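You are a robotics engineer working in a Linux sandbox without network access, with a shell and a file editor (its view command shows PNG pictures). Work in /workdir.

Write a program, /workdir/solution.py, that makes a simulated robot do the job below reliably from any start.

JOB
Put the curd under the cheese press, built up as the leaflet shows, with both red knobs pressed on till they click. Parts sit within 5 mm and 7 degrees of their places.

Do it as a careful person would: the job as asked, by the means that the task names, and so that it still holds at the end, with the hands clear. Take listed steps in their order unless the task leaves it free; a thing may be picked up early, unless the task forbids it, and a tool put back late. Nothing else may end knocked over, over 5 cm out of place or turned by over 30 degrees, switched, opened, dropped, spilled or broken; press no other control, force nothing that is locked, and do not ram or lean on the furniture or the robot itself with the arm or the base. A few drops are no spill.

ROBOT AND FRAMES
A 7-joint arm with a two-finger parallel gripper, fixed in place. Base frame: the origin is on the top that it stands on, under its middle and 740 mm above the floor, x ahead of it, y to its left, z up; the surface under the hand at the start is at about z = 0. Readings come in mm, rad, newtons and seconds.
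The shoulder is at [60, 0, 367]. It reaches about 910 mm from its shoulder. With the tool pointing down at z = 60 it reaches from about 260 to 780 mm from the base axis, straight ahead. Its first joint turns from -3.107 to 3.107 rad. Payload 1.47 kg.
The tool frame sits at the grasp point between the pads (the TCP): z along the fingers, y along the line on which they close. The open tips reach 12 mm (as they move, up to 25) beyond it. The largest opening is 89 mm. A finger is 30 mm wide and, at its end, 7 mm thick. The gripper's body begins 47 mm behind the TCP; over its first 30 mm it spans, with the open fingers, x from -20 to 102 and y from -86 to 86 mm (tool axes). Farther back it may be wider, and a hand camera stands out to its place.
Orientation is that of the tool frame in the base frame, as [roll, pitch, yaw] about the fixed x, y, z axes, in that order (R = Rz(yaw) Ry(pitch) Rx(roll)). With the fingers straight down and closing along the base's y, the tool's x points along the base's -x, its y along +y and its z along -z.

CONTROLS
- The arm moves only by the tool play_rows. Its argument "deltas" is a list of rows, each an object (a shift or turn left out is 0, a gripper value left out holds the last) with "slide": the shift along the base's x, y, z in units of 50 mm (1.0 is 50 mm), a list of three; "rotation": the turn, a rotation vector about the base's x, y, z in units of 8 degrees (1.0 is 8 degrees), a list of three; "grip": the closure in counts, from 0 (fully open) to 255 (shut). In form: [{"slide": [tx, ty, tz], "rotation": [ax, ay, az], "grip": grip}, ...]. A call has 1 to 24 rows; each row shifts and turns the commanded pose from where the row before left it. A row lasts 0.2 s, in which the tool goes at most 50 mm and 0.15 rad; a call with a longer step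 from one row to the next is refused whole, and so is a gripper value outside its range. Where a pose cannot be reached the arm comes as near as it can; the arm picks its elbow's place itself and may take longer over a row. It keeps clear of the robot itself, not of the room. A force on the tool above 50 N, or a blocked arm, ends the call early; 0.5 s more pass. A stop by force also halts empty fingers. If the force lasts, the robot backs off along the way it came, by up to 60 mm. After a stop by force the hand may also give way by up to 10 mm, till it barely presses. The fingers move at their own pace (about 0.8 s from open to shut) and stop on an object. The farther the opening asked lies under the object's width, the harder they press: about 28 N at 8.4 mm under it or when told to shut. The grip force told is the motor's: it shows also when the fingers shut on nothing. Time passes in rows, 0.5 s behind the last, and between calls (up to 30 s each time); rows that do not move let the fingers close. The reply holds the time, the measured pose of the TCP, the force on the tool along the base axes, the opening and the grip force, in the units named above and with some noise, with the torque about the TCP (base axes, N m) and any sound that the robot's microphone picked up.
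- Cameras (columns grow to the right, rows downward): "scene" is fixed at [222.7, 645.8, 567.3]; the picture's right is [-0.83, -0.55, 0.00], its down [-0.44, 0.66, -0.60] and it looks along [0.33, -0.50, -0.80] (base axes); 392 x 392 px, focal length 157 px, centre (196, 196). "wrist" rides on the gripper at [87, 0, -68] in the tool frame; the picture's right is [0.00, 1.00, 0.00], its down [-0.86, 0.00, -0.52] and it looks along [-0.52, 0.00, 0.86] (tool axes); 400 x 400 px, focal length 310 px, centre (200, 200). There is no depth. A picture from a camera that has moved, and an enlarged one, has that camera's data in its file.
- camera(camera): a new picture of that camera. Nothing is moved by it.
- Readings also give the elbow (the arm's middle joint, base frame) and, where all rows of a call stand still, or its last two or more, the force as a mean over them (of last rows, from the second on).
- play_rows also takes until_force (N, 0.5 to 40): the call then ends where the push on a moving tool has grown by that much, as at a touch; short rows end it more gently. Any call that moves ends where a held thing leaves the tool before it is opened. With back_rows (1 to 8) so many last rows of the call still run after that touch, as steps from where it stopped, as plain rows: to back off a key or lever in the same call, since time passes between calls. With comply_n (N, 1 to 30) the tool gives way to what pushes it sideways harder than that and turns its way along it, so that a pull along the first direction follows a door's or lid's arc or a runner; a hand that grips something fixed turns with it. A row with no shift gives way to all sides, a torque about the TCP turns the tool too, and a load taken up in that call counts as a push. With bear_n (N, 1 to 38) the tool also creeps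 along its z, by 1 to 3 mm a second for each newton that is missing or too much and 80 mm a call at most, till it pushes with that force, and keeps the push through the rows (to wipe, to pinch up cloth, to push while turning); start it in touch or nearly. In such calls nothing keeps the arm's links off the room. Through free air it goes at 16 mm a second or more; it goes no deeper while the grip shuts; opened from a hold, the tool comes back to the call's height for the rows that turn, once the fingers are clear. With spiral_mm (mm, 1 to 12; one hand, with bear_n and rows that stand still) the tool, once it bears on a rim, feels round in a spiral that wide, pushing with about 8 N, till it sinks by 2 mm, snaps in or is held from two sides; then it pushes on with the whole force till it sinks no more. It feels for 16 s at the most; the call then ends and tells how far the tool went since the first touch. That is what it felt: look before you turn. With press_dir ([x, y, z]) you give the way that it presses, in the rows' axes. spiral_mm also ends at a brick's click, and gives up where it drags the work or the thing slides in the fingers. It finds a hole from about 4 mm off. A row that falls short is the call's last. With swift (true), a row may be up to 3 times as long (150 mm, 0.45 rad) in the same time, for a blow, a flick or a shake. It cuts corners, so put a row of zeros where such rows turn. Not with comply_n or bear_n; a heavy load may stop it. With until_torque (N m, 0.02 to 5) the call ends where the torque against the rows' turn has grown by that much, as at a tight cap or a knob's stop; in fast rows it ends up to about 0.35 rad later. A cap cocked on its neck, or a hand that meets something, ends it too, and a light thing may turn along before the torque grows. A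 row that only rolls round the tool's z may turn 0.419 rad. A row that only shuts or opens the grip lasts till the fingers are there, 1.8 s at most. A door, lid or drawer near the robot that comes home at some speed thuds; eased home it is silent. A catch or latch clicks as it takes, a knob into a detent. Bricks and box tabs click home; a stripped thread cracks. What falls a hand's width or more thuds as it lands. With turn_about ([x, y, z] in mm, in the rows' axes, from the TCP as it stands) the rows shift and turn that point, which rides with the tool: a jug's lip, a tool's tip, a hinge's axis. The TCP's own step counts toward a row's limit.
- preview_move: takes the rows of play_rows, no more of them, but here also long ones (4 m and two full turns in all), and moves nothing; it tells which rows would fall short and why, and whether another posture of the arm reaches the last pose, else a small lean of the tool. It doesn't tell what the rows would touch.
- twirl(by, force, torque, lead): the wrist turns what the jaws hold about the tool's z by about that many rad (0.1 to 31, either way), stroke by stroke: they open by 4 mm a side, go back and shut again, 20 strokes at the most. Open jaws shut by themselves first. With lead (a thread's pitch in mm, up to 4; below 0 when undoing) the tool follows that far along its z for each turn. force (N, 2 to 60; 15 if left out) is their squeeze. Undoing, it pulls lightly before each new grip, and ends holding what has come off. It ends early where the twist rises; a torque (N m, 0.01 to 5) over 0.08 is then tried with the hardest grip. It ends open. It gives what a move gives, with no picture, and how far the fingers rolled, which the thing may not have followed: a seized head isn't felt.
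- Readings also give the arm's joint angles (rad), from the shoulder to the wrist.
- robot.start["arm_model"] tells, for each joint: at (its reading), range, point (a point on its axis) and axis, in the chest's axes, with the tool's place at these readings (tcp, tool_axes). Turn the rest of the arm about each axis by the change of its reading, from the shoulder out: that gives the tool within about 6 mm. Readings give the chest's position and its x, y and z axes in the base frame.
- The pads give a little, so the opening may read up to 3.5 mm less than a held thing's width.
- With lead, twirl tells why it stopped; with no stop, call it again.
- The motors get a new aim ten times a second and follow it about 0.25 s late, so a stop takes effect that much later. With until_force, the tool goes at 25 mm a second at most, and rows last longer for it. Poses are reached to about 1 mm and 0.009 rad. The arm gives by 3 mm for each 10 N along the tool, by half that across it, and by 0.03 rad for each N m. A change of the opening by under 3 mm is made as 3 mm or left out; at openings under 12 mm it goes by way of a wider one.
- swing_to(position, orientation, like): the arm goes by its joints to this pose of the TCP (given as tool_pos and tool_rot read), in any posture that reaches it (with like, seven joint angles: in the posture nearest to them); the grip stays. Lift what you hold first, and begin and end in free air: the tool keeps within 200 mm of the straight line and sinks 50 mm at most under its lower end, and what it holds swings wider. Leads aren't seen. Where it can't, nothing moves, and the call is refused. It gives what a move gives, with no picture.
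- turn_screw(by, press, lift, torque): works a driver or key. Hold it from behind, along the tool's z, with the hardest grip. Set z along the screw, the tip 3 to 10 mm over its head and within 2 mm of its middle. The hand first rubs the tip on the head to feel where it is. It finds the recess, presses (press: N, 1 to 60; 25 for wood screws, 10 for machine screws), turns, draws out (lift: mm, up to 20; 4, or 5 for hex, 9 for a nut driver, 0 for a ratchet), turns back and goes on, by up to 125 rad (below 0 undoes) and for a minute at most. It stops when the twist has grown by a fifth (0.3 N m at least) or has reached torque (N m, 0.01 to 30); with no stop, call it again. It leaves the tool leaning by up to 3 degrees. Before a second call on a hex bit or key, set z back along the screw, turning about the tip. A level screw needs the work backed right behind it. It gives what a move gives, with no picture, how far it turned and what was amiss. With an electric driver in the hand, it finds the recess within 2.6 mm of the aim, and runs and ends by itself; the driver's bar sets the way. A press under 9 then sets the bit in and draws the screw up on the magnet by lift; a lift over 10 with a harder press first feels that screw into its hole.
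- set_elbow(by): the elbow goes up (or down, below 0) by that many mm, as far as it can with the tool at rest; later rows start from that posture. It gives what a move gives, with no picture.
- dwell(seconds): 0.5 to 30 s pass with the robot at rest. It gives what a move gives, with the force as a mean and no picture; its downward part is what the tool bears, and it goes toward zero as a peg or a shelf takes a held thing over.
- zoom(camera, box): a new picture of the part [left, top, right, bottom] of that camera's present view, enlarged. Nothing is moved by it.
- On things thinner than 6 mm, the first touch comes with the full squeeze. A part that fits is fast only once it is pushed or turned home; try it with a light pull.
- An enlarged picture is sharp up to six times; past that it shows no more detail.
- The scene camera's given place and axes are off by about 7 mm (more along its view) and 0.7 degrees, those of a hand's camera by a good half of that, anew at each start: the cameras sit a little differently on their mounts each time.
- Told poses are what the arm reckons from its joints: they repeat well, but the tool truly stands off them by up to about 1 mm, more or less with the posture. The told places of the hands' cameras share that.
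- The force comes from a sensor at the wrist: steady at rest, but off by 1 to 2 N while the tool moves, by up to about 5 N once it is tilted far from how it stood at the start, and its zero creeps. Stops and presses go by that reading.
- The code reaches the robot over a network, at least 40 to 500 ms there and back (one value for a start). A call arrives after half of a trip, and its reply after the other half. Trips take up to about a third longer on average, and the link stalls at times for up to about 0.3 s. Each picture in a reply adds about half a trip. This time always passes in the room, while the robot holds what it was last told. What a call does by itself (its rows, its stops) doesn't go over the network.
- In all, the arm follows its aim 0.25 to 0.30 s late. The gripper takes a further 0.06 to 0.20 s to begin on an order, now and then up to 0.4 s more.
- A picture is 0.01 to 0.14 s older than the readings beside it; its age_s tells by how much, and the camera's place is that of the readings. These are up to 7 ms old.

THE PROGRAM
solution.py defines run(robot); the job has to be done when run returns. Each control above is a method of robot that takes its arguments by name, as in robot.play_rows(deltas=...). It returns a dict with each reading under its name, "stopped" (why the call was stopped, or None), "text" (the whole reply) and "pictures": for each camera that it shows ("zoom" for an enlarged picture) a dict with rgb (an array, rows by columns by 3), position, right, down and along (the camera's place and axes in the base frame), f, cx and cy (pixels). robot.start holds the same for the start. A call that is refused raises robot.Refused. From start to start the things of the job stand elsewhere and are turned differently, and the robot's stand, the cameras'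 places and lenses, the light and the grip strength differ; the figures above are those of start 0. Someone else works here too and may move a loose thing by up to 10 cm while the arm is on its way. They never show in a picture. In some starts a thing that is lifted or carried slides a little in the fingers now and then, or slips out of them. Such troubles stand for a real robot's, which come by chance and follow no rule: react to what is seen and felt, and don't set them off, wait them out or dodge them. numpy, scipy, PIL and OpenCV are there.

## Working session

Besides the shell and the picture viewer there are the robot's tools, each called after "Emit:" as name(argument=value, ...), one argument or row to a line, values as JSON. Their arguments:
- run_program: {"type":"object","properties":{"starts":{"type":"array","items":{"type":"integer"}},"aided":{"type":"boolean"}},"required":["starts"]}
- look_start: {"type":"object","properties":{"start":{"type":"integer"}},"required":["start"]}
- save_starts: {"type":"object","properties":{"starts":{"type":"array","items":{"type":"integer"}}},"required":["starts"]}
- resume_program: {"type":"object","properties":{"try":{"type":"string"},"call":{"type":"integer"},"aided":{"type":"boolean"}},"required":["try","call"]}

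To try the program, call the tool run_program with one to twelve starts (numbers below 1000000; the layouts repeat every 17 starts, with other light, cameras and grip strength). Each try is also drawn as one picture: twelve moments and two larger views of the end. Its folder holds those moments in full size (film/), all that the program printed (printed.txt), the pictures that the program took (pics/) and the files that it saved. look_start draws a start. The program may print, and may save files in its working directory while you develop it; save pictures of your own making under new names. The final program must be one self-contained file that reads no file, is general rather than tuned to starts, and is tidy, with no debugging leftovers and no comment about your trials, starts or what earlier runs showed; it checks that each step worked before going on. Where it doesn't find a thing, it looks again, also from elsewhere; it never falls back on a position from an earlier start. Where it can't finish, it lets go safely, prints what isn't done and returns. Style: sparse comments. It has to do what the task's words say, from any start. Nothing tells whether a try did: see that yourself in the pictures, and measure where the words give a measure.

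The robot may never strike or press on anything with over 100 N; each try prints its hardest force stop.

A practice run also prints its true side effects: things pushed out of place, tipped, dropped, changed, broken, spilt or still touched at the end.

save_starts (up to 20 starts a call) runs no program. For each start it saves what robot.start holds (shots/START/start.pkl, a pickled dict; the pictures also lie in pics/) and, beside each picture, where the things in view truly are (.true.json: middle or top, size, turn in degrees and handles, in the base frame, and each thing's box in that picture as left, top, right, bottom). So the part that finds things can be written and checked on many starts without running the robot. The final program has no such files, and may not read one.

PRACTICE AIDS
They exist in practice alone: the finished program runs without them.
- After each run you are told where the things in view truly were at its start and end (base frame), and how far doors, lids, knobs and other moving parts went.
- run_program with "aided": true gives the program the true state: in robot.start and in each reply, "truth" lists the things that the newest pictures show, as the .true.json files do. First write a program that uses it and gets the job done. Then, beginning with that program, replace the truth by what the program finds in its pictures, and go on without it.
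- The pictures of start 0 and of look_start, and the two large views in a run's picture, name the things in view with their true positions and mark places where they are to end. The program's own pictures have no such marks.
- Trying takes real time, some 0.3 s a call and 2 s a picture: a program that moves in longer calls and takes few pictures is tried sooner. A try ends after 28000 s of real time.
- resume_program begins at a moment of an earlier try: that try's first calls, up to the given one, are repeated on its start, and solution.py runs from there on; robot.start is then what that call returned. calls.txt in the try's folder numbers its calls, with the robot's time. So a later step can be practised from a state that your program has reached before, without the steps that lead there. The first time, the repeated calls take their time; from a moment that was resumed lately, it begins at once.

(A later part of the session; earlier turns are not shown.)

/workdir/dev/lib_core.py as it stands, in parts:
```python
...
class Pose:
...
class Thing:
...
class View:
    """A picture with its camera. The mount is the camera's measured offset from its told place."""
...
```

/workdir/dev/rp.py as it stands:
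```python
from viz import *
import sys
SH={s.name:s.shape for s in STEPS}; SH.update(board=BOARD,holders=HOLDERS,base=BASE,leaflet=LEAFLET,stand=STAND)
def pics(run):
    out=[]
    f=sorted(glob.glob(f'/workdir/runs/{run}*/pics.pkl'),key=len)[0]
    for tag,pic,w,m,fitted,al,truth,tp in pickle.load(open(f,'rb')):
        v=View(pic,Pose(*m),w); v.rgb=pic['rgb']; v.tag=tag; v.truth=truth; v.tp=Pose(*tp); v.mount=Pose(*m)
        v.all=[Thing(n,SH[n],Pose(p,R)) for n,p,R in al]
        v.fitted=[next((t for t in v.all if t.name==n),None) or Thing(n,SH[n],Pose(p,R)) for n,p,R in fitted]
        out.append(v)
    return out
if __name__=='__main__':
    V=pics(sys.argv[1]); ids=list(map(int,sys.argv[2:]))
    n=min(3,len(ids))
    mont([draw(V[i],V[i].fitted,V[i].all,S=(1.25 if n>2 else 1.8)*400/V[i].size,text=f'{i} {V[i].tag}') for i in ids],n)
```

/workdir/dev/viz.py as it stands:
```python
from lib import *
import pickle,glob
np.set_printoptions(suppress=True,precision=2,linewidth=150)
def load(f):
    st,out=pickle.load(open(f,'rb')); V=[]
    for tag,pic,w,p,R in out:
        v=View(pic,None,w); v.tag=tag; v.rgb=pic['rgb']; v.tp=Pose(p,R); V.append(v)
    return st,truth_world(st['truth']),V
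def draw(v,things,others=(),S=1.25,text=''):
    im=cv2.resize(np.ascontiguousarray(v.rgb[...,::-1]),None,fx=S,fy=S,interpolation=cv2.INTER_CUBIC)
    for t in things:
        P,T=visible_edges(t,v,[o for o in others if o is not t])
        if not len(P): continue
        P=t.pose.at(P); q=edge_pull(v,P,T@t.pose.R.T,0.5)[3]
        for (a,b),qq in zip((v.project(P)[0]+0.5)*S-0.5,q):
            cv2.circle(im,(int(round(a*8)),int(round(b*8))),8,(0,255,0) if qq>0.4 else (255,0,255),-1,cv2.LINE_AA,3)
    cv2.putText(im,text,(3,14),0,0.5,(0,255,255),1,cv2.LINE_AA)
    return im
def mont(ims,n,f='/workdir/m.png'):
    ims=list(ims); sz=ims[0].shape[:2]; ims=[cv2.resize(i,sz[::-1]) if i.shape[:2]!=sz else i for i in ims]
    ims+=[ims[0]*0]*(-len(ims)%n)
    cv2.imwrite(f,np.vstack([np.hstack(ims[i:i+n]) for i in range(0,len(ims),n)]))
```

```bash
cd /workdir/dev; cat h_job.py; cat z_dev.py; cat z_drop.py
```

```text
# ---------------------------------------------------------------- building the press

class Builder(Bench):
    def __init__(self, robot):
        super().__init__(robot)
        self.done, self.grasp, self.shunned = 0, None, []

    def place_of(self, n):
        """Where a part is to go, going by the parts that guide it as they were last seen."""
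        place = self.ideal(n)
        tops = [g.pose.at(UP * g.shape.height) for g in self.guides(n) if n <= self.done and g is not self.base]
        if tops:
            offset = (np.mean(tops, axis=0) - place.p) * [1, 1, 0]
            slack = 1.0 if STEPS[n].shape in (RACK, HOOP) else 0.4
            place.p += unit(offset) * max(0.0, np.linalg.norm(offset) - slack)
        if len(tops) == 2:
            place.R = spin(np.arctan2(tops[1][1] - tops[0][1], tops[1][0] - tops[0][0]))
        return place

    def guides(self, n):
        step, rods = STEPS[n], [p for p in self.parts if p.shape is ROD]
        if step.shape in (DISH, ROD):
            return [self.base]
        if step.shape in (PRESS_BAR, TIE_BAR):
            return rods
        if step.shape is KNOB:
            return [rods[step.x > 0]]
        return [p for p in self.parts if p.shape is PRESS_BAR] if step.shape in WEIGHTS else [self.parts[n - 1]]

    def things_at(self, turn_of, but):
        """The things as they will stand when it is this part's turn."""
        built = [p.moved_to(self.place_of(n)) for n, p in enumerate(self.parts[:turn_of]) if n >= self.done]
        return self.things(but, *self.parts[self.done:turn_of]) + built

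    def plan(self, n, fitting, hand=None):
        """A grasp that takes the part to its place or else to a better spot; and which of the two it is."""
        part, step = self.parts[n], STEPS[n]
        picks = Picks(part, self.things(part), hand, self.shunned)

        def direct(options):
            return options.towards(lookalikes(part.shape, self.place_of(n)), step.guided + 25, step.pitches)

        grasp = fitting and direct(picks)
        if grasp:
            return grasp, True
        spots = free_spots(part.shape, self.board, self.things(part) + self.things_at(n, part))
        spots = [spot for spot in spots if np.hypot(*(spot - part.middle)[:2]) > 30]
        if part.shape is ROD:
            grasp = set_down(picks, spots, np.pi / 2, lambda goal: direct(Picks(part.moved_to(goal), picks.things)))
        else:
            grasp = part in self.moved and better_place(part, picks, spots, True) or better_place(part, picks, spots, False)
        if grasp is None:
            part.pose = None
            raise Trouble('there is no way to take it')
        return grasp, False

    def approach(self, n, fitting):
        """Brings the open hand over the part and measures it from there, until the plan stays the same."""
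        part = self.parts[n]
        if part.shape is KNOB and self.face(part.middle, 170, pitch=0.3, but=part) and not self.confirm(part):
            self.seek(part)
        grasp, direct = self.plan(n, fitting)
        for _ in range(5):
            self.arm.grip(grasp.opening)
            self.go(grasp.hover)
            seen = self.confirm(part)
            if not seen:
                self.seek(part)
            before, (grasp, direct) = grasp, self.plan(n, fitting, grasp.tool.R)
            if (seen and np.linalg.norm(grasp.hover.p - before.hover.p) < 10 and grasp.opening == before.opening
                    and np.linalg.norm(turn_between(grasp.tool.R, before.tool.R)) < 0.14):
                return grasp, direct
        raise Trouble('it could not be measured well')

    def pick(self, n, fitting):
        """Takes a part up; tells whether this grasp can take it to its place."""
        arm, (grasp, direct) = self.arm, self.approach(n, fitting)
        self.grasp, along = grasp, grasp.tool.axis
        near = grasp.tool.shifted(-along * 45)
        self.check(arm.follow(straight(arm.aim, near)) or arm.steer(np.zeros(3), near.p, 0.7))
        if arm.feel(along, [(37, 5), (8, 2.7)], 5) and (grasp.tool.p - arm.pose.p) @ along > 3:
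            arm.shift(-along * 50)
            raise Trouble('the fingers met something')
        arm.grip(0)
        if abs(arm.width - grasp.hold.width) > 4.5 or arm.width < 0.8:
            arm.grip(grasp.opening)
            arm.shift(-along * HOVER)
            raise Trouble('the fingers missed it')
        self.held, self.in_hand, self.droop = self.parts[n], arm.pose.inverse() @ grasp.start, 0.0
        self.in_hand.p[1] -= self.in_hand.at(grasp.hold.contact)[1]
        arm.opening = grasp.hold.width
        self.check(arm.shift(UP * self.way_out(n, grasp.start), 0.4))
        return direct

    def way_out(self, n, pose):
        """How far a part in this pose has to rise to come free."""
        offset = pose.p - self.ideal(n).p
        return max(LIFT, STEPS[n].guided + 20 - offset[2]) if np.hypot(*offset[:2]) < 40 else LIFT

    def carry(self, pose):
        self.go(pose @ self.in_hand.inverse())

    def measure_held(self, guides=(), sag=5.0):
        """Measures how the part sits in the fingers and, in the same picture, the parts that are to guide it."""
        part, tool = self.held, self.arm.pose
        part.pose = tool @ self.in_hand
        views = self.close_ups(part, 0)
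        score, found = find_held(part, self.grasp.hold.contact, tool, views, self.things(), sag)
        if score < LIKELY - 0.04:
            self.droop = min(45.0, part.shape.reach)
            return False
        part.pose, self.in_hand = found.pose, tool.inverse() @ found.pose
        for guide in guides:
            seen = fit(guide, views, self.things(guide) + [part], 1.2, (0.4, 0.4, 0.2, 0.0005, 0.0005, 0.001))
            if match(seen, views, self.things(guide) + [part]) > LIKELY:
                guide.pose = seen.pose
        return True

    def let_go(self):
        arm, part = self.arm, self.held
        part.pose = arm.pose @ self.in_hand
        arm.grip(self.grasp.opening)
        self.held = None
        self.check(arm.shift(-arm.aim.axis * HOVER, 0.6))

    def set_aside(self, goal):
        part, arm, height = self.held, self.arm, LIFT + self.droop
        self.carry(goal.raised(height))
        self.measure_held()
        self.check(arm.follow(straight(arm.aim, goal.raised(height - 4) @ self.in_hand.inverse(), 0.5)))
        arm.feel(-UP, [(height - 12, 4), (16, 1.5)], 6 if self.droop else 3)
        self.check_held()
        self.let_go()
        if goal.tilt < 0.5 and support(part.middle[None], self.board, self.base)[0] == BOARD_TOP > goal.p[2] - 9:
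            part.pose = Pose(part.middle * [1, 1, 0] + UP * BOARD_TOP, spin(part.pose.yaw))

    def holding(self):
        return self.held is not None and self.arm.width > max(0.8, self.grasp.hold.width - 9)

    def check_held(self):
        if not self.holding():
            raise Trouble('it slipped out of the fingers')

    def insert(self, n):
        """Lowers the held part into its place."""
        step, arm, middle = STEPS[n], self.arm, STEPS[n].shape.middle
        facing = Pose(R=self.place_of(n).R.T @ self.grasp.goal.R)
        facing.p = middle - facing.at(middle)

        def over(height):
            return (self.place_of(n) @ facing).raised(height)

        def gap():
            return (arm.pose @ self.in_hand).at(middle)[2] - over(0).at(middle)[2]

        def line_up(height, sag):
            """Measures the part, then brings it this high over its guide; tells how far that took the hand."""
            self.check_held()
            if not self.measure_held(self.guides(n), sag):
                raise Trouble('it is not seen in the fingers')
            seated, start = over(0) @ self.in_hand.inverse(), arm.aim
            spheres = hand_spheres(self.grasp.hold.width)
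            if clearance(*stack([seated.raised(2), seated.raised(step.guided + height)]), spheres, self.things()).min() < -1.5:
                raise Trouble('it sits badly in the fingers')
            self.check(arm.follow(straight(start, seated.raised(step.guided + height), 0.5)))
            return np.linalg.norm((arm.aim.p - start.p)[:2]) + 60 * np.linalg.norm(turn_between(start.R, arm.aim.R))

        self.carry(over(step.guided + 25))
        sag, push = 5.0, 4 if step.shape is FOLLOWER else 8
        for attempt in range(4):
            line_up(6, sag)
            if line_up(4, min(sag, 2)) > 3:
                line_up(4, min(sag, 2))
            self.check(arm.steer(self.in_hand.p, over(step.guided + 4).p))
            arm.feel(-UP, [(10, 2), (step.guided - 11, 5), (22, 1.25)], push)
            self.check_held()
            if not -2 < gap() < step.guided + 1.5:
                misjudged = np.clip(gap(), 0, step.guided) - gap()
                self.in_hand, sag = self.in_hand.shifted(misjudged * UP @ arm.pose.R), 1.0
            elif gap() > step.guided - 4 and attempt:
                arm.feel_round()
            if 4 <= gap() <= step.guided - 4:
                arm.feel(-UP, [(gap() + 4, 2)], push + 4, comply_n=1.5)
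            if gap() < 4:
                return
            self.check(arm.shift(UP * (step.guided + 15 - gap()), 0.4))
        raise Trouble('it does not go in')

    def misplacement(self, n):
        """How far a part is from where it belongs, going by the last look; sitting askew adds to it."""
        part, goal = self.parts[n], self.ideal(n)
        askew = min(part.pose.tilt, np.pi - part.pose.tilt) if part.shape in TWO_WAYS_UP else part.pose.tilt
        if not part.shape.round:
            askew = max(askew, abs(wrap(2 * (part.pose.yaw - goal.yaw))) / 2)
        return np.linalg.norm(part.middle - goal.at(part.shape.middle)) + 100 * max(0.0, askew - 0.07)

    def check_place(self, n):
        """Looks at a part that has been put in; tells its misplacement."""
        part = self.parts[n]
        views, others = self.close_ups(part), self.things(part)
        if part.shape is ROD:
            found = fit(part.moved_to(self.ideal(n)), views, others, 3, (0.1, 0.1, 0.1, 0.05, 0.05, 1), pivot=UP * 10)
        else:
            found = fit(part, views, others, 3, (10, 10, 1.5, 0.05, 0.05, 0.1))
        if match(found, views, others) > LIKELY:
            part.pose = found.pose
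        else:
            self.seek(part)
        return self.misplacement(n)

    def press(self, n, clicks):
        """Presses a knob down with the fingertips till the clicks pass this count, and keeps its rod upright."""
        knob, arm = self.parts[n], self.arm
        tips = knob.middle + UP * (KNOB.height / 2 + tip_reach(0))
        poses = [Pose(tips + UP * 25, hand_turn(bearing(tips) + yaw)) for yaw in np.arange(-2.4, 2.5, 0.1)]
        gaps = np.minimum(clearance(*stack(poses), hand_spheres(0), self.things()), 15)
        arm.grip(0)
        self.go(poses[np.argmin([np.linalg.norm(pose.R - arm.aim.R) for pose in poses] - gaps)])
        self.check(arm.shift(-UP * 20) or arm.steer(np.zeros(3), tips + UP * 5))
        way, unloaded = [arm.aim], arm.force[2]
        while len(way) < 40:
            push = arm.force[2] - unloaded
            if push > (6 if arm.clicks > clicks else 42):
                break
            aside = np.clip(self.ideal(n).p - arm.pose.p, -1.5, 1.5) * [1, 1, 0] * (push > 2)
            way.append(arm.aim.shifted(aside - UP * min(2.0, (45 - push) / 3.5)))
            if arm.follow(way[-1:]):
                break
        self.check(arm.follow(way[::-1] + straight(way[0], way[0].raised(55))))
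        arm.grip(40)

    def fit_part(self, n):
        part, arm = self.parts[n], self.arm
        if part.pose is None:
            self.seek(part)
        offset, clicks = self.misplacement(n), arm.clicks
        if offset > (15 if part.shape is KNOB else 2):
            for _ in range(5):
                if self.pick(n, True):
                    break
                self.set_aside(self.grasp.goal)
                self.moved.add(part)
            else:
                raise Trouble('it could not be turned upright')
            clicks = arm.clicks
            self.insert(n)
            self.let_go()
            offset = self.check_place(n)
        if part.shape is KNOB:
            for attempt in range(3):
                if offset < 15 and (arm.clicks == clicks or offset > 3):
                    self.press(n, clicks)
                    offset = self.check_place(n)
            if arm.clicks == clicks and offset > 2:
                raise Trouble('it did not click')
        if offset > (2.5 if part.shape is DISH else 4.5):
            raise Trouble('it does not sit in its place')

    def fetch_early(self):
        """Sets down nearer the parts that the growing press would put out of easy reach."""
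        now = self.done
        for n, part in enumerate(self.parts):
            if n > now and part.pose is not None and part not in self.moved and part.shape is not ROD:
                late = Picks(part, self.things_at(n, part)).ease()
                if late > 11:
                    costs = [Picks(part, self.things_at(k, part)).ease() for k in range(now, min(8, n))]
                    if costs[0] + 5 < late and costs[0] < min(costs) + 1:
                        self.pick(n, False)
                        self.set_aside(self.grasp.goal)
                        self.moved.add(part)

    def recover(self):
        """After a failed step: puts back what is still held, or looks for what was dropped."""
        part, arm = self.held, self.arm
        if part is None:
            return
        part.pose = arm.pose @ self.in_hand
        if self.holding():
            self.check(arm.shift(UP * (self.way_out(self.parts.index(part), part.pose) - LIFT + 5 + self.droop), 0.4))
            self.set_aside(self.grasp.start)
        else:
            self.held = None
            self.seek(part)

    def inspect(self):
        """Looks at both knobs once more, rights a leaning rod, and takes the hand away."""
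        for n, part in enumerate(self.parts):
            if part.shape is KNOB and self.face(part.middle, 170, pitch=0.2, but=part) and 3 < self.check_place(n) < 15:
                self.press(n, -1)
        self.face(self.base.pose.at(UP * 150), 400)

    def build(self):
        self.survey()
        while self.done < len(STEPS):
            try:
                self.recover()
                if 4 <= self.done < 8 and len(self.shunned) < 3:
                    self.fetch_early()
                self.fit_part(self.done)
                self.done, self.shunned = self.done + 1, []
            except (Trouble, self.robot.Refused):
                self.shunned.append(self.grasp and self.grasp.hold)
                if len(self.shunned) > 7:
                    raise
        self.inspect()

    def give_up(self):
        """Sets down whatever is still held, opens the hand and raises it."""
        arm = self.arm
        try:
            if self.holding():
                self.recover()
        except Trouble:
            arm.feel(-UP, [(max(10.0, arm.aim.p[2]), 5)], 4)
            arm.grip(self.grasp.opening)
        arm.shift(UP * 100, 0.5)


def run(robot):
    builder = Builder(robot)
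    try:
        builder.build()
    except (Trouble, robot.Refused) as trouble:
        builder.give_up()
        print(f'Stopped: {trouble}. Not done:', ', '.join(step.name for step in STEPS[builder.done:]) or 'the last check')

import pickle,traceback,time,os
np.set_printoptions(suppress=True,precision=1,linewidth=170)
LOG=open('log.txt','w'); PICS=[]; CUR={}
def log(*a):
    b=CUR.get('b'); print(f"{b.arm.reply['clock']:6.1f}" if b else '',*a,file=LOG,flush=True)
def tru(thing):
    L=[t for t in CUR.get('truth',[]) if SHAPES.get(t['name']) is thing.shape]
    if not L or thing.pose is None: return ''
    t=min(L,key=lambda t:np.linalg.norm(thing.middle-t['centre'])); return f"err{np.round(thing.middle-t['centre'],1)} tilt {np.degrees(thing.pose.tilt):.1f}/{t['tilt']}"
class Spy:
    def __init__(s,r): s.r=r; s.start=r.start; s.Refused=r.Refused; s.n=0
    def __getattr__(s,name):
        def call(**k):
            rep=getattr(s.r,name)(**k); s.n+=1
            if rep.get('truth'): CUR['truth']=rep['truth']
            if name in('camera','zoom'): CUR['pics']=CUR.get('pics',[])[-1:]+[list(rep['pictures'].values())[0]]
            extra={a[:24]:b for a,b in rep.items() if a not in('stopped','text','clock','tool_pos','tool_rot','contact_force','moment','width','grasp_force','joint angles','elbow','truth','pictures','chest position','chest axes') and b and not a.startswith(('joints allow','mean force','stopped in row','stops so far'))}
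            if name=='set_elbow': extra={}
            if rep.get('stopped') or extra: log('   #',s.n,name,(rep.get('stopped') or '').replace('the force on the tool changed by as much as was asked','touch').split("; the commanded pose")[0][:150],extra or '','F',rep['contact_force'],'w',rep['width'])
            CUR['n']=s.n
            return rep
        return call
def wrapm(cls,name,after=None,before=None):
    f=getattr(cls,name)
    def g(self,*a,**k):
        if before: before(self,*a,**k)
        r=f(self,*a,**k)
        if after: after(self,r,*a,**k)
        return r
    setattr(cls,name,g)
def snap(tag,b,things):
    v=CUR['view']
    for pic in CUR['pics'][-2 if things[0].shape is ROD else -1:]:
        PICS.append((tag,pic,b.arm.width,(b.mount.p,b.mount.R),[(t.name,t.pose.p,t.pose.R) for t in things if t.pose is not None],[(t.name,t.pose.p,t.pose.R) for t in b.things()+([b.held] if b.held else [])],CUR.get('truth'),(b.arm.pose.p,b.arm.pose.R)))
    return f"pic{len(PICS)-1} "+' '.join(f"like {match(t,[v],[o for o in b.things(t)+([b.held] if b.held and t is not b.held else [])]):.2f} {tru(t)}" for t in things if t.pose is not None)
wrapm(Bench,'picture',lambda s,r,*a,**k:CUR.__setitem__('view',r))
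wrapm(Bench,'survey',lambda s,r:log('survey mount',s.mount.p,[p.name for p in s.parts if p.pose is None],[(p.name[:12],np.round(s.board.pose.local(p.middle)).tolist(),round(np.degrees(p.pose.tilt))) for p in s.parts if p.pose is not None and (p.pose.tilt>0.05 or p.shape is KNOB)]))
wrapm(Bench,'confirm',lambda s,r,p,*a:log('  confirm',r,snap('confirm',s,[p])))
wrapm(Bench,'seek',lambda s,r,p:log('  found',p.name,p.middle),lambda s,p:log('  SEEK',p.name))
wrapm(Builder,'pick',lambda s,r,n,f:log(f"  picked #{CUR['n']} direct={r} cost {s.grasp.cost:.0f} pitch {np.degrees(s.grasp.hold.pitch):.0f} aside {s.grasp.hold.aside:.0f} width {s.arm.width} force {s.arm.force}"),lambda s,n,f:log('PICK',STEPS[n].name,f"#{CUR['n']}"))
def mh(s,r,g=(),*a):
    d=CUR['ih'].inverse()@s.in_hand
    log('  held',r,snap('held',s,[s.held,*g]),'d',s.in_hand.at(s.grasp.hold.contact)-CUR['ih'].at(s.grasp.hold.contact),np.degrees(turn_between(CUR['ih'].R,s.in_hand.R)),'guides',*[x.pose.at(UP*x.shape.height)-y for x,y in zip(g,CUR['g'])])
wrapm(Builder,'measure_held',mh,lambda s,g=(),*a:CUR.update(ih=s.in_hand,g=[x.pose.at(UP*x.shape.height) for x in g]))
wrapm(Arm,'steer',lambda s,r,p,t,*a:log('  steer',CUR['n']-CUR['n0'],t-s.pose.at(p),'rot',np.degrees(turn_between(s.pose.R,s.aim.R))),lambda s,*a:CUR.update(n0=CUR['n']))
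wrapm(Builder,'insert',lambda s,r,n:log('  inserted',(s.arm.pose@s.in_hand).at(s.held.shape.middle)-s.place_of(n).at(s.held.shape.middle),s.arm.force))
wrapm(Builder,'check_place',lambda s,r,n:log('  offset',round(r,1),snap('placed',s,[s.parts[n]]),'off',s.base.pose.local(s.parts[n].middle)-s.parts[n].shape.middle-[STEPS[n].x,0,45+STEPS[n].seat]))
STATES={}
wrapm(Arm,'untangle',lambda s,r,h:log('  untangled',np.array(s.reply['joint angles'])),lambda s,h:log('  UNTANGLE',np.array(s.reply['joint angles']),s.pose.p))
def keep(b,*a):
    if b.held is None:
        STATES[CUR['n']]=dict(mount=(b.mount.p.tolist(),b.mount.R.tolist()),things=[(t.name,t.pose.p.tolist(),t.pose.R.tolist()) for t in b.things()],done=b.done,moved=[t.name for t in b.moved])
wrapm(Builder,'pick',None,keep); wrapm(Bench,'seek',None,keep)
def tinit(s,*a):
    Exception.__init__(s,*a)
    if 'no free way' not in a[0] or traceback.extract_stack()[-3].name!='face': log('  TROUBLE',f"#{CUR['n']}",a[0][:160],[f.name for f in traceback.extract_stack()[-5:-1]]); CUR['tr']=CUR.get('tr',[])+[f"{CUR['b'].done}:{a[0][:22]}"]*(a[0]!='left the tool')
Trouble.__init__=tinit
wrapm(Builder,'press',lambda s,r,*a:log('  pressed',s.arm.clicks,f"#{CUR['n']}"))
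wrapm(Builder,'set_aside',lambda s,r,g:log('  set aside at',s.board.pose.local(g.p),round(np.degrees(g.tilt))))
_seek=Bench.seek
def seek(s,p):
    if sum('not found' in t for t in CUR.get('tr',[]))>=2: raise SystemError('gave up seeking')
    return _seek(s,p)
Bench.seek=seek
def run(robot):
    if 'STATE' in globals():
        robot.start.setdefault('pictures',{}).setdefault('wrist',robot.camera(camera='wrist')['pictures']['wrist'])
    b=Builder(Spy(robot)); CUR['b']=b; CUR['n']=0; CUR['seed']=int(robot.start['pictures']['wrist']['rgb'].sum())
    if 'STATE' in globals(): restore(b); b.survey=lambda:None
    try: b.build(); print('done',b.done,CUR.get('tr'))
    except Exception as e:
        log(traceback.format_exc()); print('FAILED at',b.done,repr(e)[:100],CUR.get('tr'))
        if isinstance(e,Trouble): b.give_up()
    try: verdict(b)
    except Exception as e: print('no verdict',repr(e))
    pickle.dump(PICS,open('pics.pkl','wb')); pickle.dump(STATES,open('states.pkl','wb'))
def restore(b):
    b.mount=Pose(*STATE['mount']); D={t.name:t for t in b.fixtures+b.parts}
    for n,p,R in STATE['things']: D[n].pose=Pose(p,R)
    b.done=STATE['done']; b.moved={D[n] for n in STATE['moved']}
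def verdict(b):
    L=b.robot.camera(camera='wrist').get('truth',[])+b.robot.camera(camera='scene').get('truth',[])
    if not L: return
    base=[t for t in L if t['name']=='cheese press base'][0]; c=np.array(base['centre'])*[1,1,0]+[0,0,14]; o=[]
    for n,st in enumerate(STEPS[:b.done]):
        g=c+spin(b.base.pose.yaw)@[st.x,0,45+st.seat+st.shape.height/2]; C=[t for t in L if SHAPES.get(t['name']) is st.shape]
        if not C: o.append('?'); continue
        t=min(C,key=lambda t:np.linalg.norm(g-t['centre'])); y=0 if st.shape.round else (t['yaw']-base['yaw']+90)%180-90
        o.append(f"{np.linalg.norm(g-t['centre']):.0f}"+(f"/t{t['tilt']}" if t['tilt']%180>1 else '')+(f"/y{y:.0f}" if abs(y)>2 else ''))
    print('off',*o,'clicks',b.arm.clicks); log('off',*o)
_t=Arm.travel; DROPPED=set(); EVERY=3
def travel(s,route):
    b=CUR['b']
    if b.held and b.done not in DROPPED and (b.done+CUR['seed'])%EVERY==0 and 'insert' in [f.name for f in traceback.extract_stack()] and len(route)>3:
        DROPPED.add(b.done); f=min(1,np.random.default_rng(CUR['seed']+b.done).uniform(0.05,1.15)); st=_t(s,route[:int(np.ceil(f*len(route)))])
        if st: return st
        o=s.opening; s.grip(min(88,o+12)); s.grip(0); s.opening=o
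        L=[t for t in s.robot.camera(camera='scene').get('truth',[]) if SHAPES.get(t['name']) is b.held.shape]
        at=b.board.pose.local((s.pose@b.in_hand).at(b.held.shape.middle)).round().tolist()
        txt=f"DROP {b.held.name} f{f:.2f} from {at} to {[(b.board.pose.local(vec(*t['centre'])).round().tolist(),t['tilt']) for t in L]}"; log(txt); CUR.setdefault('drops',[]).append(b.done)
        return 'left the tool'
    return _t(s,route)
Arm.travel=travel
_r=run
def run(robot): _r(robot); print('drops',CUR.get('drops'))
```

```bash
cd /workdir; ls runs | tail -12; cat dev/t_miss.py | head -40; for s in 51 67; do grep -n "DROP\|SEEK\|TROUBLE\|found" runs/023_start$s/log.txt | cut -c1-220 | head -30; ls runs/023_start$s/pics | wc -l; done; python -c "import cv2; print(cv2.__version__, hasattr(cv2,'createLineSegmentDetector'))"
```

```text
020_start43
020_start44
020_start46
020_start50
021_start50
022_start0
023_start51
023_start56
023_start60
023_start61
023_start63
023_start67
from rp import *
import json,time,os
from PIL import Image
def overview(run):
    S=pickle.load(open(f'/workdir/runs/{run}/states.pkl','rb')); s=S[min(S)]; mount=Pose(*s['mount'])
    W=[Thing(n,SH[n],Pose(p,R)) for n,p,R in s['things']]; V=[]
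    for f in sorted(glob.glob(f'/workdir/runs/{run}/pics/*_wrist.json'))[1:7]:
        d=json.load(open(f)); d['rgb']=np.array(Image.open(f[:-4]+'png').convert('RGB')); v=View(d,mount,88.8); v.rgb=d['rgb']; V.append(v)
    return W,V
if __name__=='__main__':
    W,V=overview('019_start20'); board,base=W[1],W[3]
    part=Thing('k',KNOB); places=grid(board.pose,(-540,-255),(560,270))
    t0=time.time(); G=guesses(part,V,W,resting(KNOB,places,V,board,base,True),12,4); print(time.time()-t0)
    for g in G:
        near=[v for v in V if v.shows(g.pose.at(KNOB.skin)).mean()>0.15]
        f=fit(g,near,W,3,LEANING,rounds=8); print(g.middle,np.degrees(g.pose.tilt).round(),f.middle,round(likeness(f,near,W),2),round(match(f,near,W),2),len(near))
    places=grid(Pose((221,570,0)),(-12,-12),(13,13),2); print(board.pose.local(vec(221,570,0)))
    G=guesses(part,V,W,resting(KNOB,places,V,board,base,True),12,12); print(len(G)); best=(0,)
    for g in G:
        near=[v for v in V if v.shows(g.pose.at(KNOB.skin)).mean()>0.15]
        f=fit(g,near,W,3,LEANING,rounds=8); print(g.middle,np.degrees(g.pose.tilt).round(),f.middle,round(likeness(f,near,W),2),round(match(f,near,W),2),len(near))
        best=max(best,(likeness(f,near,W),f),key=lambda a:a[0])
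    f=best[1]; ims=[]
    for v in V:
        uv=v.project(f.middle)[0].astype(int)
        if (uv>0).all() and (uv<400).all():
            im=draw(v,[f,W[4]],W,S=6); im=cv2.copyMakeBorder(im,240,240,240,240,0); ims.append(im[uv[1]*6:uv[1]*6+480,uv[0]*6:uv[0]*6+480])
    mont(ims,3)
17: 162.6   TROUBLE #97 the fingers met something ['fit_part', 'g', 'g', 'pick']
20: 165.6   SEEK draining rack
22: 187.8   found draining rack [521.7  99.5  26.5]
27: 207.3 DROP draining rack f0.34 from [-230.0, -134.0, 117.0] to [([-230.0, -134.0, 27.0], 0)]
28: 207.3   TROUBLE #132 left the tool ['insert', 'carry', 'go', 'check']
29: 207.3   SEEK draining rack
31: 226.5   found draining rack [511.6 152.2  26.6]
66: 360.8 DROP first guide rod f0.70 from [-117.0, 11.0, 212.0] to [([-111.0, 5.0, 188.0], 0), ([206.0, 66.0, 143.0], 0)]
67: 360.8   TROUBLE #237 left the tool ['insert', 'carry', 'go', 'check']
73: 389.1   SEEK first guide rod
89:1028.1   found first guide rod [286.3 319.1   9.8]
90:1028.1   TROUBLE #519 there is no way to take it ['g', 'pick', 'approach', 'plan']
91:1028.1   SEEK first guide rod
97:1286.0   found first guide rod [287.  396.4   9.2]
99:1286.0   TROUBLE #625 there is no way to take it ['g', 'pick', 'approach', 'plan']
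100:1286.0   SEEK first guide rod
109:1731.7   TROUBLE #814 it was not found ['seek', 'g', 'g', 'seek']
110:1731.7   SEEK first guide rod
113:1827.5   found first guide rod [286.9 405.8   9.3]
115:1827.5   TROUBLE #861 there is no way to take it ['g', 'pick', 'approach', 'plan']
116:1827.5   SEEK first guide rod
121:2050.6   found first guide rod [445.9 366.   56.4]
123:2050.6   TROUBLE #964 there is no way to take it ['g', 'pick', 'approach', 'plan']
124:2050.6   SEEK first guide rod
133:2497.9   TROUBLE #1156 it was not found ['seek', 'g', 'g', 'seek']
145:    if sum('not found' in t for t in CUR.get('tr',[]))>=2: raise SystemError('gave up seeking')
604
18: 190.3 DROP draining rack f0.18 from [-337.0, -77.0, 152.0] to [([-337.0, -78.0, 27.0], 0)]
19: 190.3   TROUBLE #89 left the tool ['insert', 'carry', 'go', 'check']
20: 190.3   SEEK draining rack
22: 213.4   found draining rack [ 264.9 -282.7   27. ]
38: 290.6   TROUBLE #144 stopped in row 6: the held thing left the tool; the commanded pose is now the measured one ['insert', 'carry', 'go', 'check']
39: 290.6   SEEK curd hoop
41: 310.0   found curd hoop [ 354.2 -162.8   52.1]
67: 432.5 DROP first guide rod f0.41 from [-201.0, 60.0, 212.0] to [([-273.0, 143.0, 101.0], 59), ([205.0, 65.0, 143.0], 0)]
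68: 432.5   TROUBLE #221 left the tool ['insert', 'carry', 'go', 'check']
69: 432.5   SEEK first guide rod
79: 941.8   found first guide rod [704.4 247.6  23.3]
81: 941.8   TROUBLE #413 there is no way to take it ['g', 'pick', 'approach', 'plan']
82: 941.8   SEEK first guide rod
91:1540.5   TROUBLE #639 it was not found ['seek', 'g', 'g', 'seek']
92:1540.5   SEEK first guide rod
101:2081.4   TROUBLE #845 it was not found ['seek', 'g', 'g', 'seek']
113:    if sum('not found' in t for t in CUR.get('tr',[]))>=2: raise SystemError('gave up seeking')
376
4.12.0 True
```

```bash
cd /workdir; grep -n "DROP\|SEEK\|TROUBLE\|found\|confirm True" runs/023_start6[01]/log.txt runs/023_start56/log.txt | grep -i -A8 "DROP curd" | cut -c1-230 | head -40; cat dev/rp2.py
```

```text
runs/023_start56/log.txt:27: 188.9 DROP curd hoop f0.55 from [-122.0, -61.0, 151.0] to [([-202.0, -127.0, 59.0], 90)]
runs/023_start56/log.txt:28: 188.9   TROUBLE #118 left the tool ['insert', 'carry', 'go', 'check']
runs/023_start56/log.txt:29: 188.9   SEEK curd hoop
runs/023_start56/log.txt:30: 202.7   confirm True pic10 like 0.58 err[-119.   200.6   17.4] tilt 2.6/90
runs/023_start56/log.txt:31: 202.7   found curd hoop [409.  376.6  76.4]
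runs/023_start56/log.txt:34: 212.5   SEEK curd hoop
runs/023_start56/log.txt:42: 396.4   confirm True pic19 like 0.74 err[-123.9  201.     5.3] tilt 175.4/90
runs/023_start56/log.txt:43: 396.4   found curd hoop [404.1 377.   64.3]
runs/023_start56/log.txt:44: 396.4   TROUBLE #250 there is no way to take it ['g', 'pick', 'approach', 'plan']
from rp import *
ims=[];C={}
for a in sys.argv[1:]:
    r,i=a.split(':'); V=C.get(r) or C.setdefault(r,pics(r+'/' if 0 else r)); v=V[int(i)]
    ims.append(draw(v,v.fitted,v.all,S=400/v.size*(1 if len(sys.argv)>7 else 1.25),text=f'{a} {v.tag}'))
mont(ims,4 if len(ims)>6 else 3)
```

```bash
cd /workdir/dev; cat rp.py; ls ../runs/023_start51/pics | grep png | sed -n '60,120p' | tr '\n' ' '; grep -n "camera\|zoom" ../runs/023_start51/calls.txt | sed -n '60,100p' | cut -c1-80
```

```text
from viz import *
import sys
SH={s.name:s.shape for s in STEPS}; SH.update(board=BOARD,holders=HOLDERS,base=BASE,leaflet=LEAFLET,stand=STAND)
def pics(run):
    out=[]
    f=sorted(glob.glob(f'/workdir/runs/{run}*/pics.pkl'),key=len)[0]
    for tag,pic,w,m,fitted,al,truth,tp in pickle.load(open(f,'rb')):
        v=View(pic,Pose(*m),w); v.rgb=pic['rgb']; v.tag=tag; v.truth=truth; v.tp=Pose(*tp); v.mount=Pose(*m)
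        v.all=[Thing(n,SH[n],Pose(p,R)) for n,p,R in al]
        v.fitted=[next((t for t in v.all if t.name==n),None) or Thing(n,SH[n],Pose(p,R)) for n,p,R in fitted]
        out.append(v)
    return out
if __name__=='__main__':
    V=pics(sys.argv[1]); ids=list(map(int,sys.argv[2:]))
    n=min(3,len(ids))
    mont([draw(V[i],V[i].fitted,V[i].all,S=(1.25 if n>2 else 1.8)*400/V[i].size,text=f'{i} {V[i].tag}') for i in ids],n)
1153_wrist.png 1156_wrist.png 1160_wrist.png 1165_wrist.png 1168_wrist.png 1172_wrist.png 1185_zoom.png 1186_zoom.png 1194_zoom.png 1195_zoom.png 1200_zoom.png 1201_zoom.png 1206_zoom.png 1207_zoom.png 1213_zoom.png 1214_zoom.png 1219_zoom.png 121_zoom.png 1220_zoom.png 1221_wrist.png 1222_scene.png 126_wrist.png 129_zoom.png 141_zoom.png 146_zoom.png 157_scene.png 161_wrist.png 164_zoom.png 174_zoom.png 179_zoom.png 190_zoom.png 192_zoom.png 201_zoom.png 206_zoom.png 219_zoom.png 221_zoom.png 229_zoom.png 233_zoom.png 245_zoom.png 247_zoom.png 255_zoom.png 260_zoom.png 261_zoom.png 271_scene.png 275_zoom.png 276_zoom.png 284_zoom.png 285_zoom.png 288_wrist.png 292_zoom.png 293_zoom.png 301_zoom.png 302_zoom.png 308_zoom.png 309_zoom.png 314_zoom.png 315_zoom.png 320_zoom.png 321_zoom.png 326_zoom.png 327_zoom.png 307:307 519.4 s zoom
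313:313 526.8 s zoom
314:314 526.9 s zoom
318:318 562.5 s zoom
319:319 562.7 s zoom
324:324 569.2 s zoom
325:325 569.3 s zoom
329:329 604.7 s zoom
330:330 604.8 s zoom
335:335 611.3 s zoom
336:336 611.4 s zoom
340:340 622.1 s camera
343:343 626.1 s camera
346:346 629.3 s camera
349:349 632.4 s camera
352:352 636.5 s camera
355:355 640.4 s camera
358:358 647.5 s zoom
359:359 647.6 s zoom
364:364 654.1 s zoom
365:365 654.2 s zoom
371:371 691.6 s zoom
372:372 691.7 s zoom
380:380 700.7 s zoom
381:381 700.9 s zoom
385:385 736.0 s zoom
386:386 736.1 s zoom
394:394 744.7 s zoom
395:395 744.8 s zoom
407:407 766.4 s camera
410:410 770.4 s camera
413:413 773.7 s camera
416:416 777.0 s camera
421:421 782.9 s camera
425:425 787.9 s camera
428:428 795.5 s zoom
429:429 795.5 s zoom
434:434 803.0 s zoom
435:435 803.1 s zoom
440:440 840.0 s zoom
441:441 840.1 s zoom
```

```bash
cd /workdir/dev; cat > t_rod3.py <<'E'
from rp import *
import json,time,os,re
from PIL import Image
def world(run,n=None):
    S=pickle.load(open(f'/workdir/runs/{run}/states.pkl','rb')); s=S[max(k for k in S if n is None or k<=n)]
    return [Thing(a,SH[a],Pose(p,R)) for a,p,R in s['things']],Pose(*s['mount'])
def views(run,mount,lo,hi):
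    V=[]
    for f in sorted(glob.glob(f'/workdir/runs/{run}/pics/*_wrist.json'),key=lambda f:int(os.path.basename(f).split('_')[0])):
        n=int(os.path.basename(f).split('_')[0])
        if lo<=n<=hi:
            d=json.load(open(f)); d['rgb']=np.array(Image.open(f[:-4]+'png').convert('RGB')); v=View(d,mount,88.8); v.rgb=d['rgb']; v.n=n; V.append(v)
    return V
if __name__=='__main__':
    ims=[]
    for run,lo,hi in (('023_start51',335,360),('023_start67',222,330)):
        W,m=world(run,lo); V=views(run,m,lo,hi); print([v.n for v in V])
        ims+=[v.rgb for v in V[:8]]
    mont(ims,5)
E
python t_rod3.py
```

```text
[337]
[259, 321]
```

View /workdir/m.png

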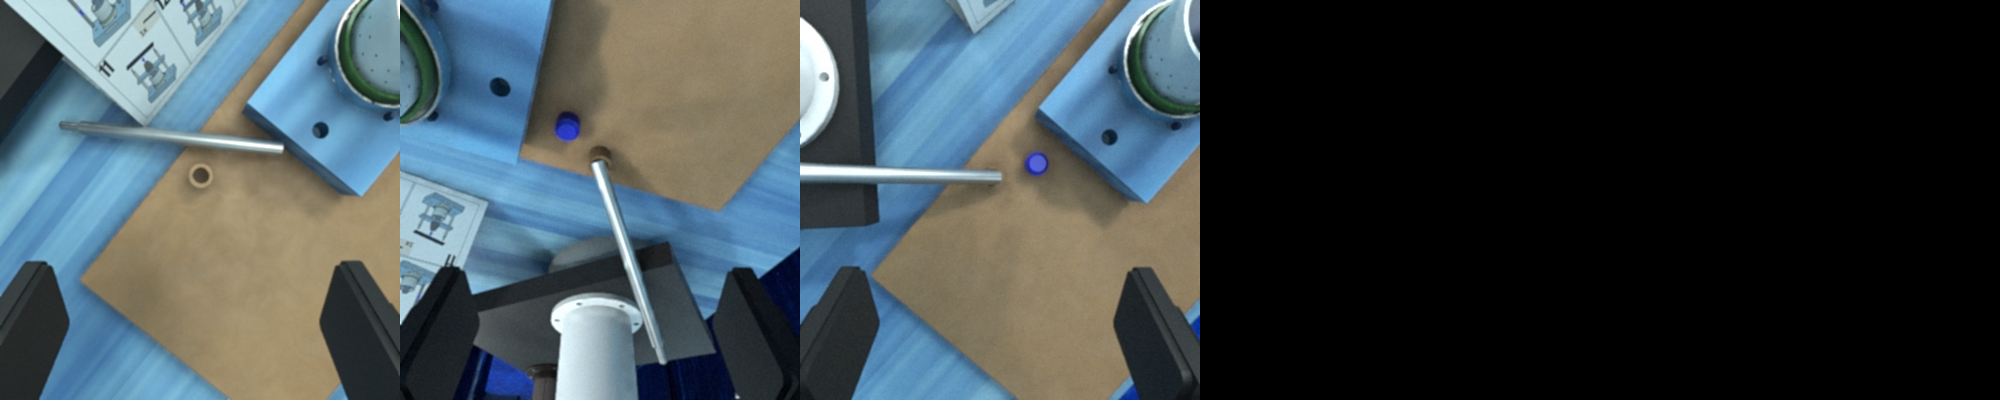

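```bash
cd /workdir/dev; for s in 51 67; do ls ../runs/023_start$s/pics | grep wrist.png | sort -n | cut -d_ -f1 | tr '\n' ' '; echo; done; grep -h "truly\|rod" ../runs/023_start51/*.txt | grep -v "^ *[0-9]" | head -5 | cut -c1-300; ls ../runs/023_start51; sed -n 1,40p viz.py
```

```text
000 008 011 015 018 022 026 032 038 047 055 126 161 288 337 380 383 386 389 393 396 450 453 457 460 465 469 509 512 516 521 524 527 574 578 581 585 588 591 635 638 643 646 650 654 682 686 689 694 697 703 736 739 744 749 752 756 807 810 813 816 819 822 878 882 885 888 893 897 925 928 932 936 939 942 998 1002 1005 1008 1011 1014 1033 1036 1039 1044 1047 1052 1094 1098 1101 1106 1109 1115 1153 1156 1160 1165 1168 1172 1221 
000 012 017 020 024 030 034 039 044 049 054 115 176 259 321 392 397 400 403 406 410 475 479 484 490 493 502 558 562 565 570 573 583 633 644 647 650 653 657 707 710 713 718 722 729 782 790 794 800 804 809 851 854 858 863 866 870 907 
calls.txt
film
film.png
log.txt
pics
pics.pkl
printed.txt
solution.py
states.pkl
from lib import *
import pickle,glob
np.set_printoptions(suppress=True,precision=2,linewidth=150)
def load(f):
    st,out=pickle.load(open(f,'rb')); V=[]
    for tag,pic,w,p,R in out:
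        v=View(pic,None,w); v.tag=tag; v.rgb=pic['rgb']; v.tp=Pose(p,R); V.append(v)
    return st,truth_world(st['truth']),V
def draw(v,things,others=(),S=1.25,text=''):
    im=cv2.resize(np.ascontiguousarray(v.rgb[...,::-1]),None,fx=S,fy=S,interpolation=cv2.INTER_CUBIC)
    for t in things:
        P,T=visible_edges(t,v,[o for o in others if o is not t])
        if not len(P): continue
        P=t.pose.at(P); q=edge_pull(v,P,T@t.pose.R.T,0.5)[3]
        for (a,b),qq in zip((v.project(P)[0]+0.5)*S-0.5,q):
            cv2.circle(im,(int(round(a*8)),int(round(b*8))),8,(0,255,0) if qq>0.4 else (255,0,255),-1,cv2.LINE_AA,3)
    cv2.putText(im,text,(3,14),0,0.5,(0,255,255),1,cv2.LINE_AA)
    return im
def mont(ims,n,f='/workdir/m.png'):
    ims=list(ims); sz=ims[0].shape[:2]; ims=[cv2.resize(i,sz[::-1]) if i.shape[:2]!=sz else i for i in ims]
    ims+=[ims[0]*0]*(-len(ims)%n)
    cv2.imwrite(f,np.vstack([np.hstack(ims[i:i+n]) for i in range(0,len(ims),n)]))
```

```bash
cd /workdir/dev; cat > t_rod4.py <<'E'
from t_rod3 import *
ims=[]
for run,lo,hi in (('023_start51',380,396),('023_start67',392,410)):
    W,m=world(run,260 if '51' in run else 230); V=views(run,m,lo,hi)
    for v in V:
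        im=np.ascontiguousarray(v.rgb[...,::-1])
        for ch,col in ((0,(0,0,255)),(2,(0,255,0))):
            g=np.clip((v.colour[...,ch]-3)*95,0,255).astype(np.uint8)
            S=cv2.createLineSegmentDetector().detect(g)[0].reshape(-1,4)
            S=S[np.hypot(*(S[:,:2]-S[:,2:]).T)>45]
            for s in S: cv2.line(im,tuple(s[:2].round().astype(int)),tuple(s[2:].round().astype(int)),col,1)
        ims.append(im)
mont(ims,4)
E
python t_rod4.py
```

```text
(no output)
```

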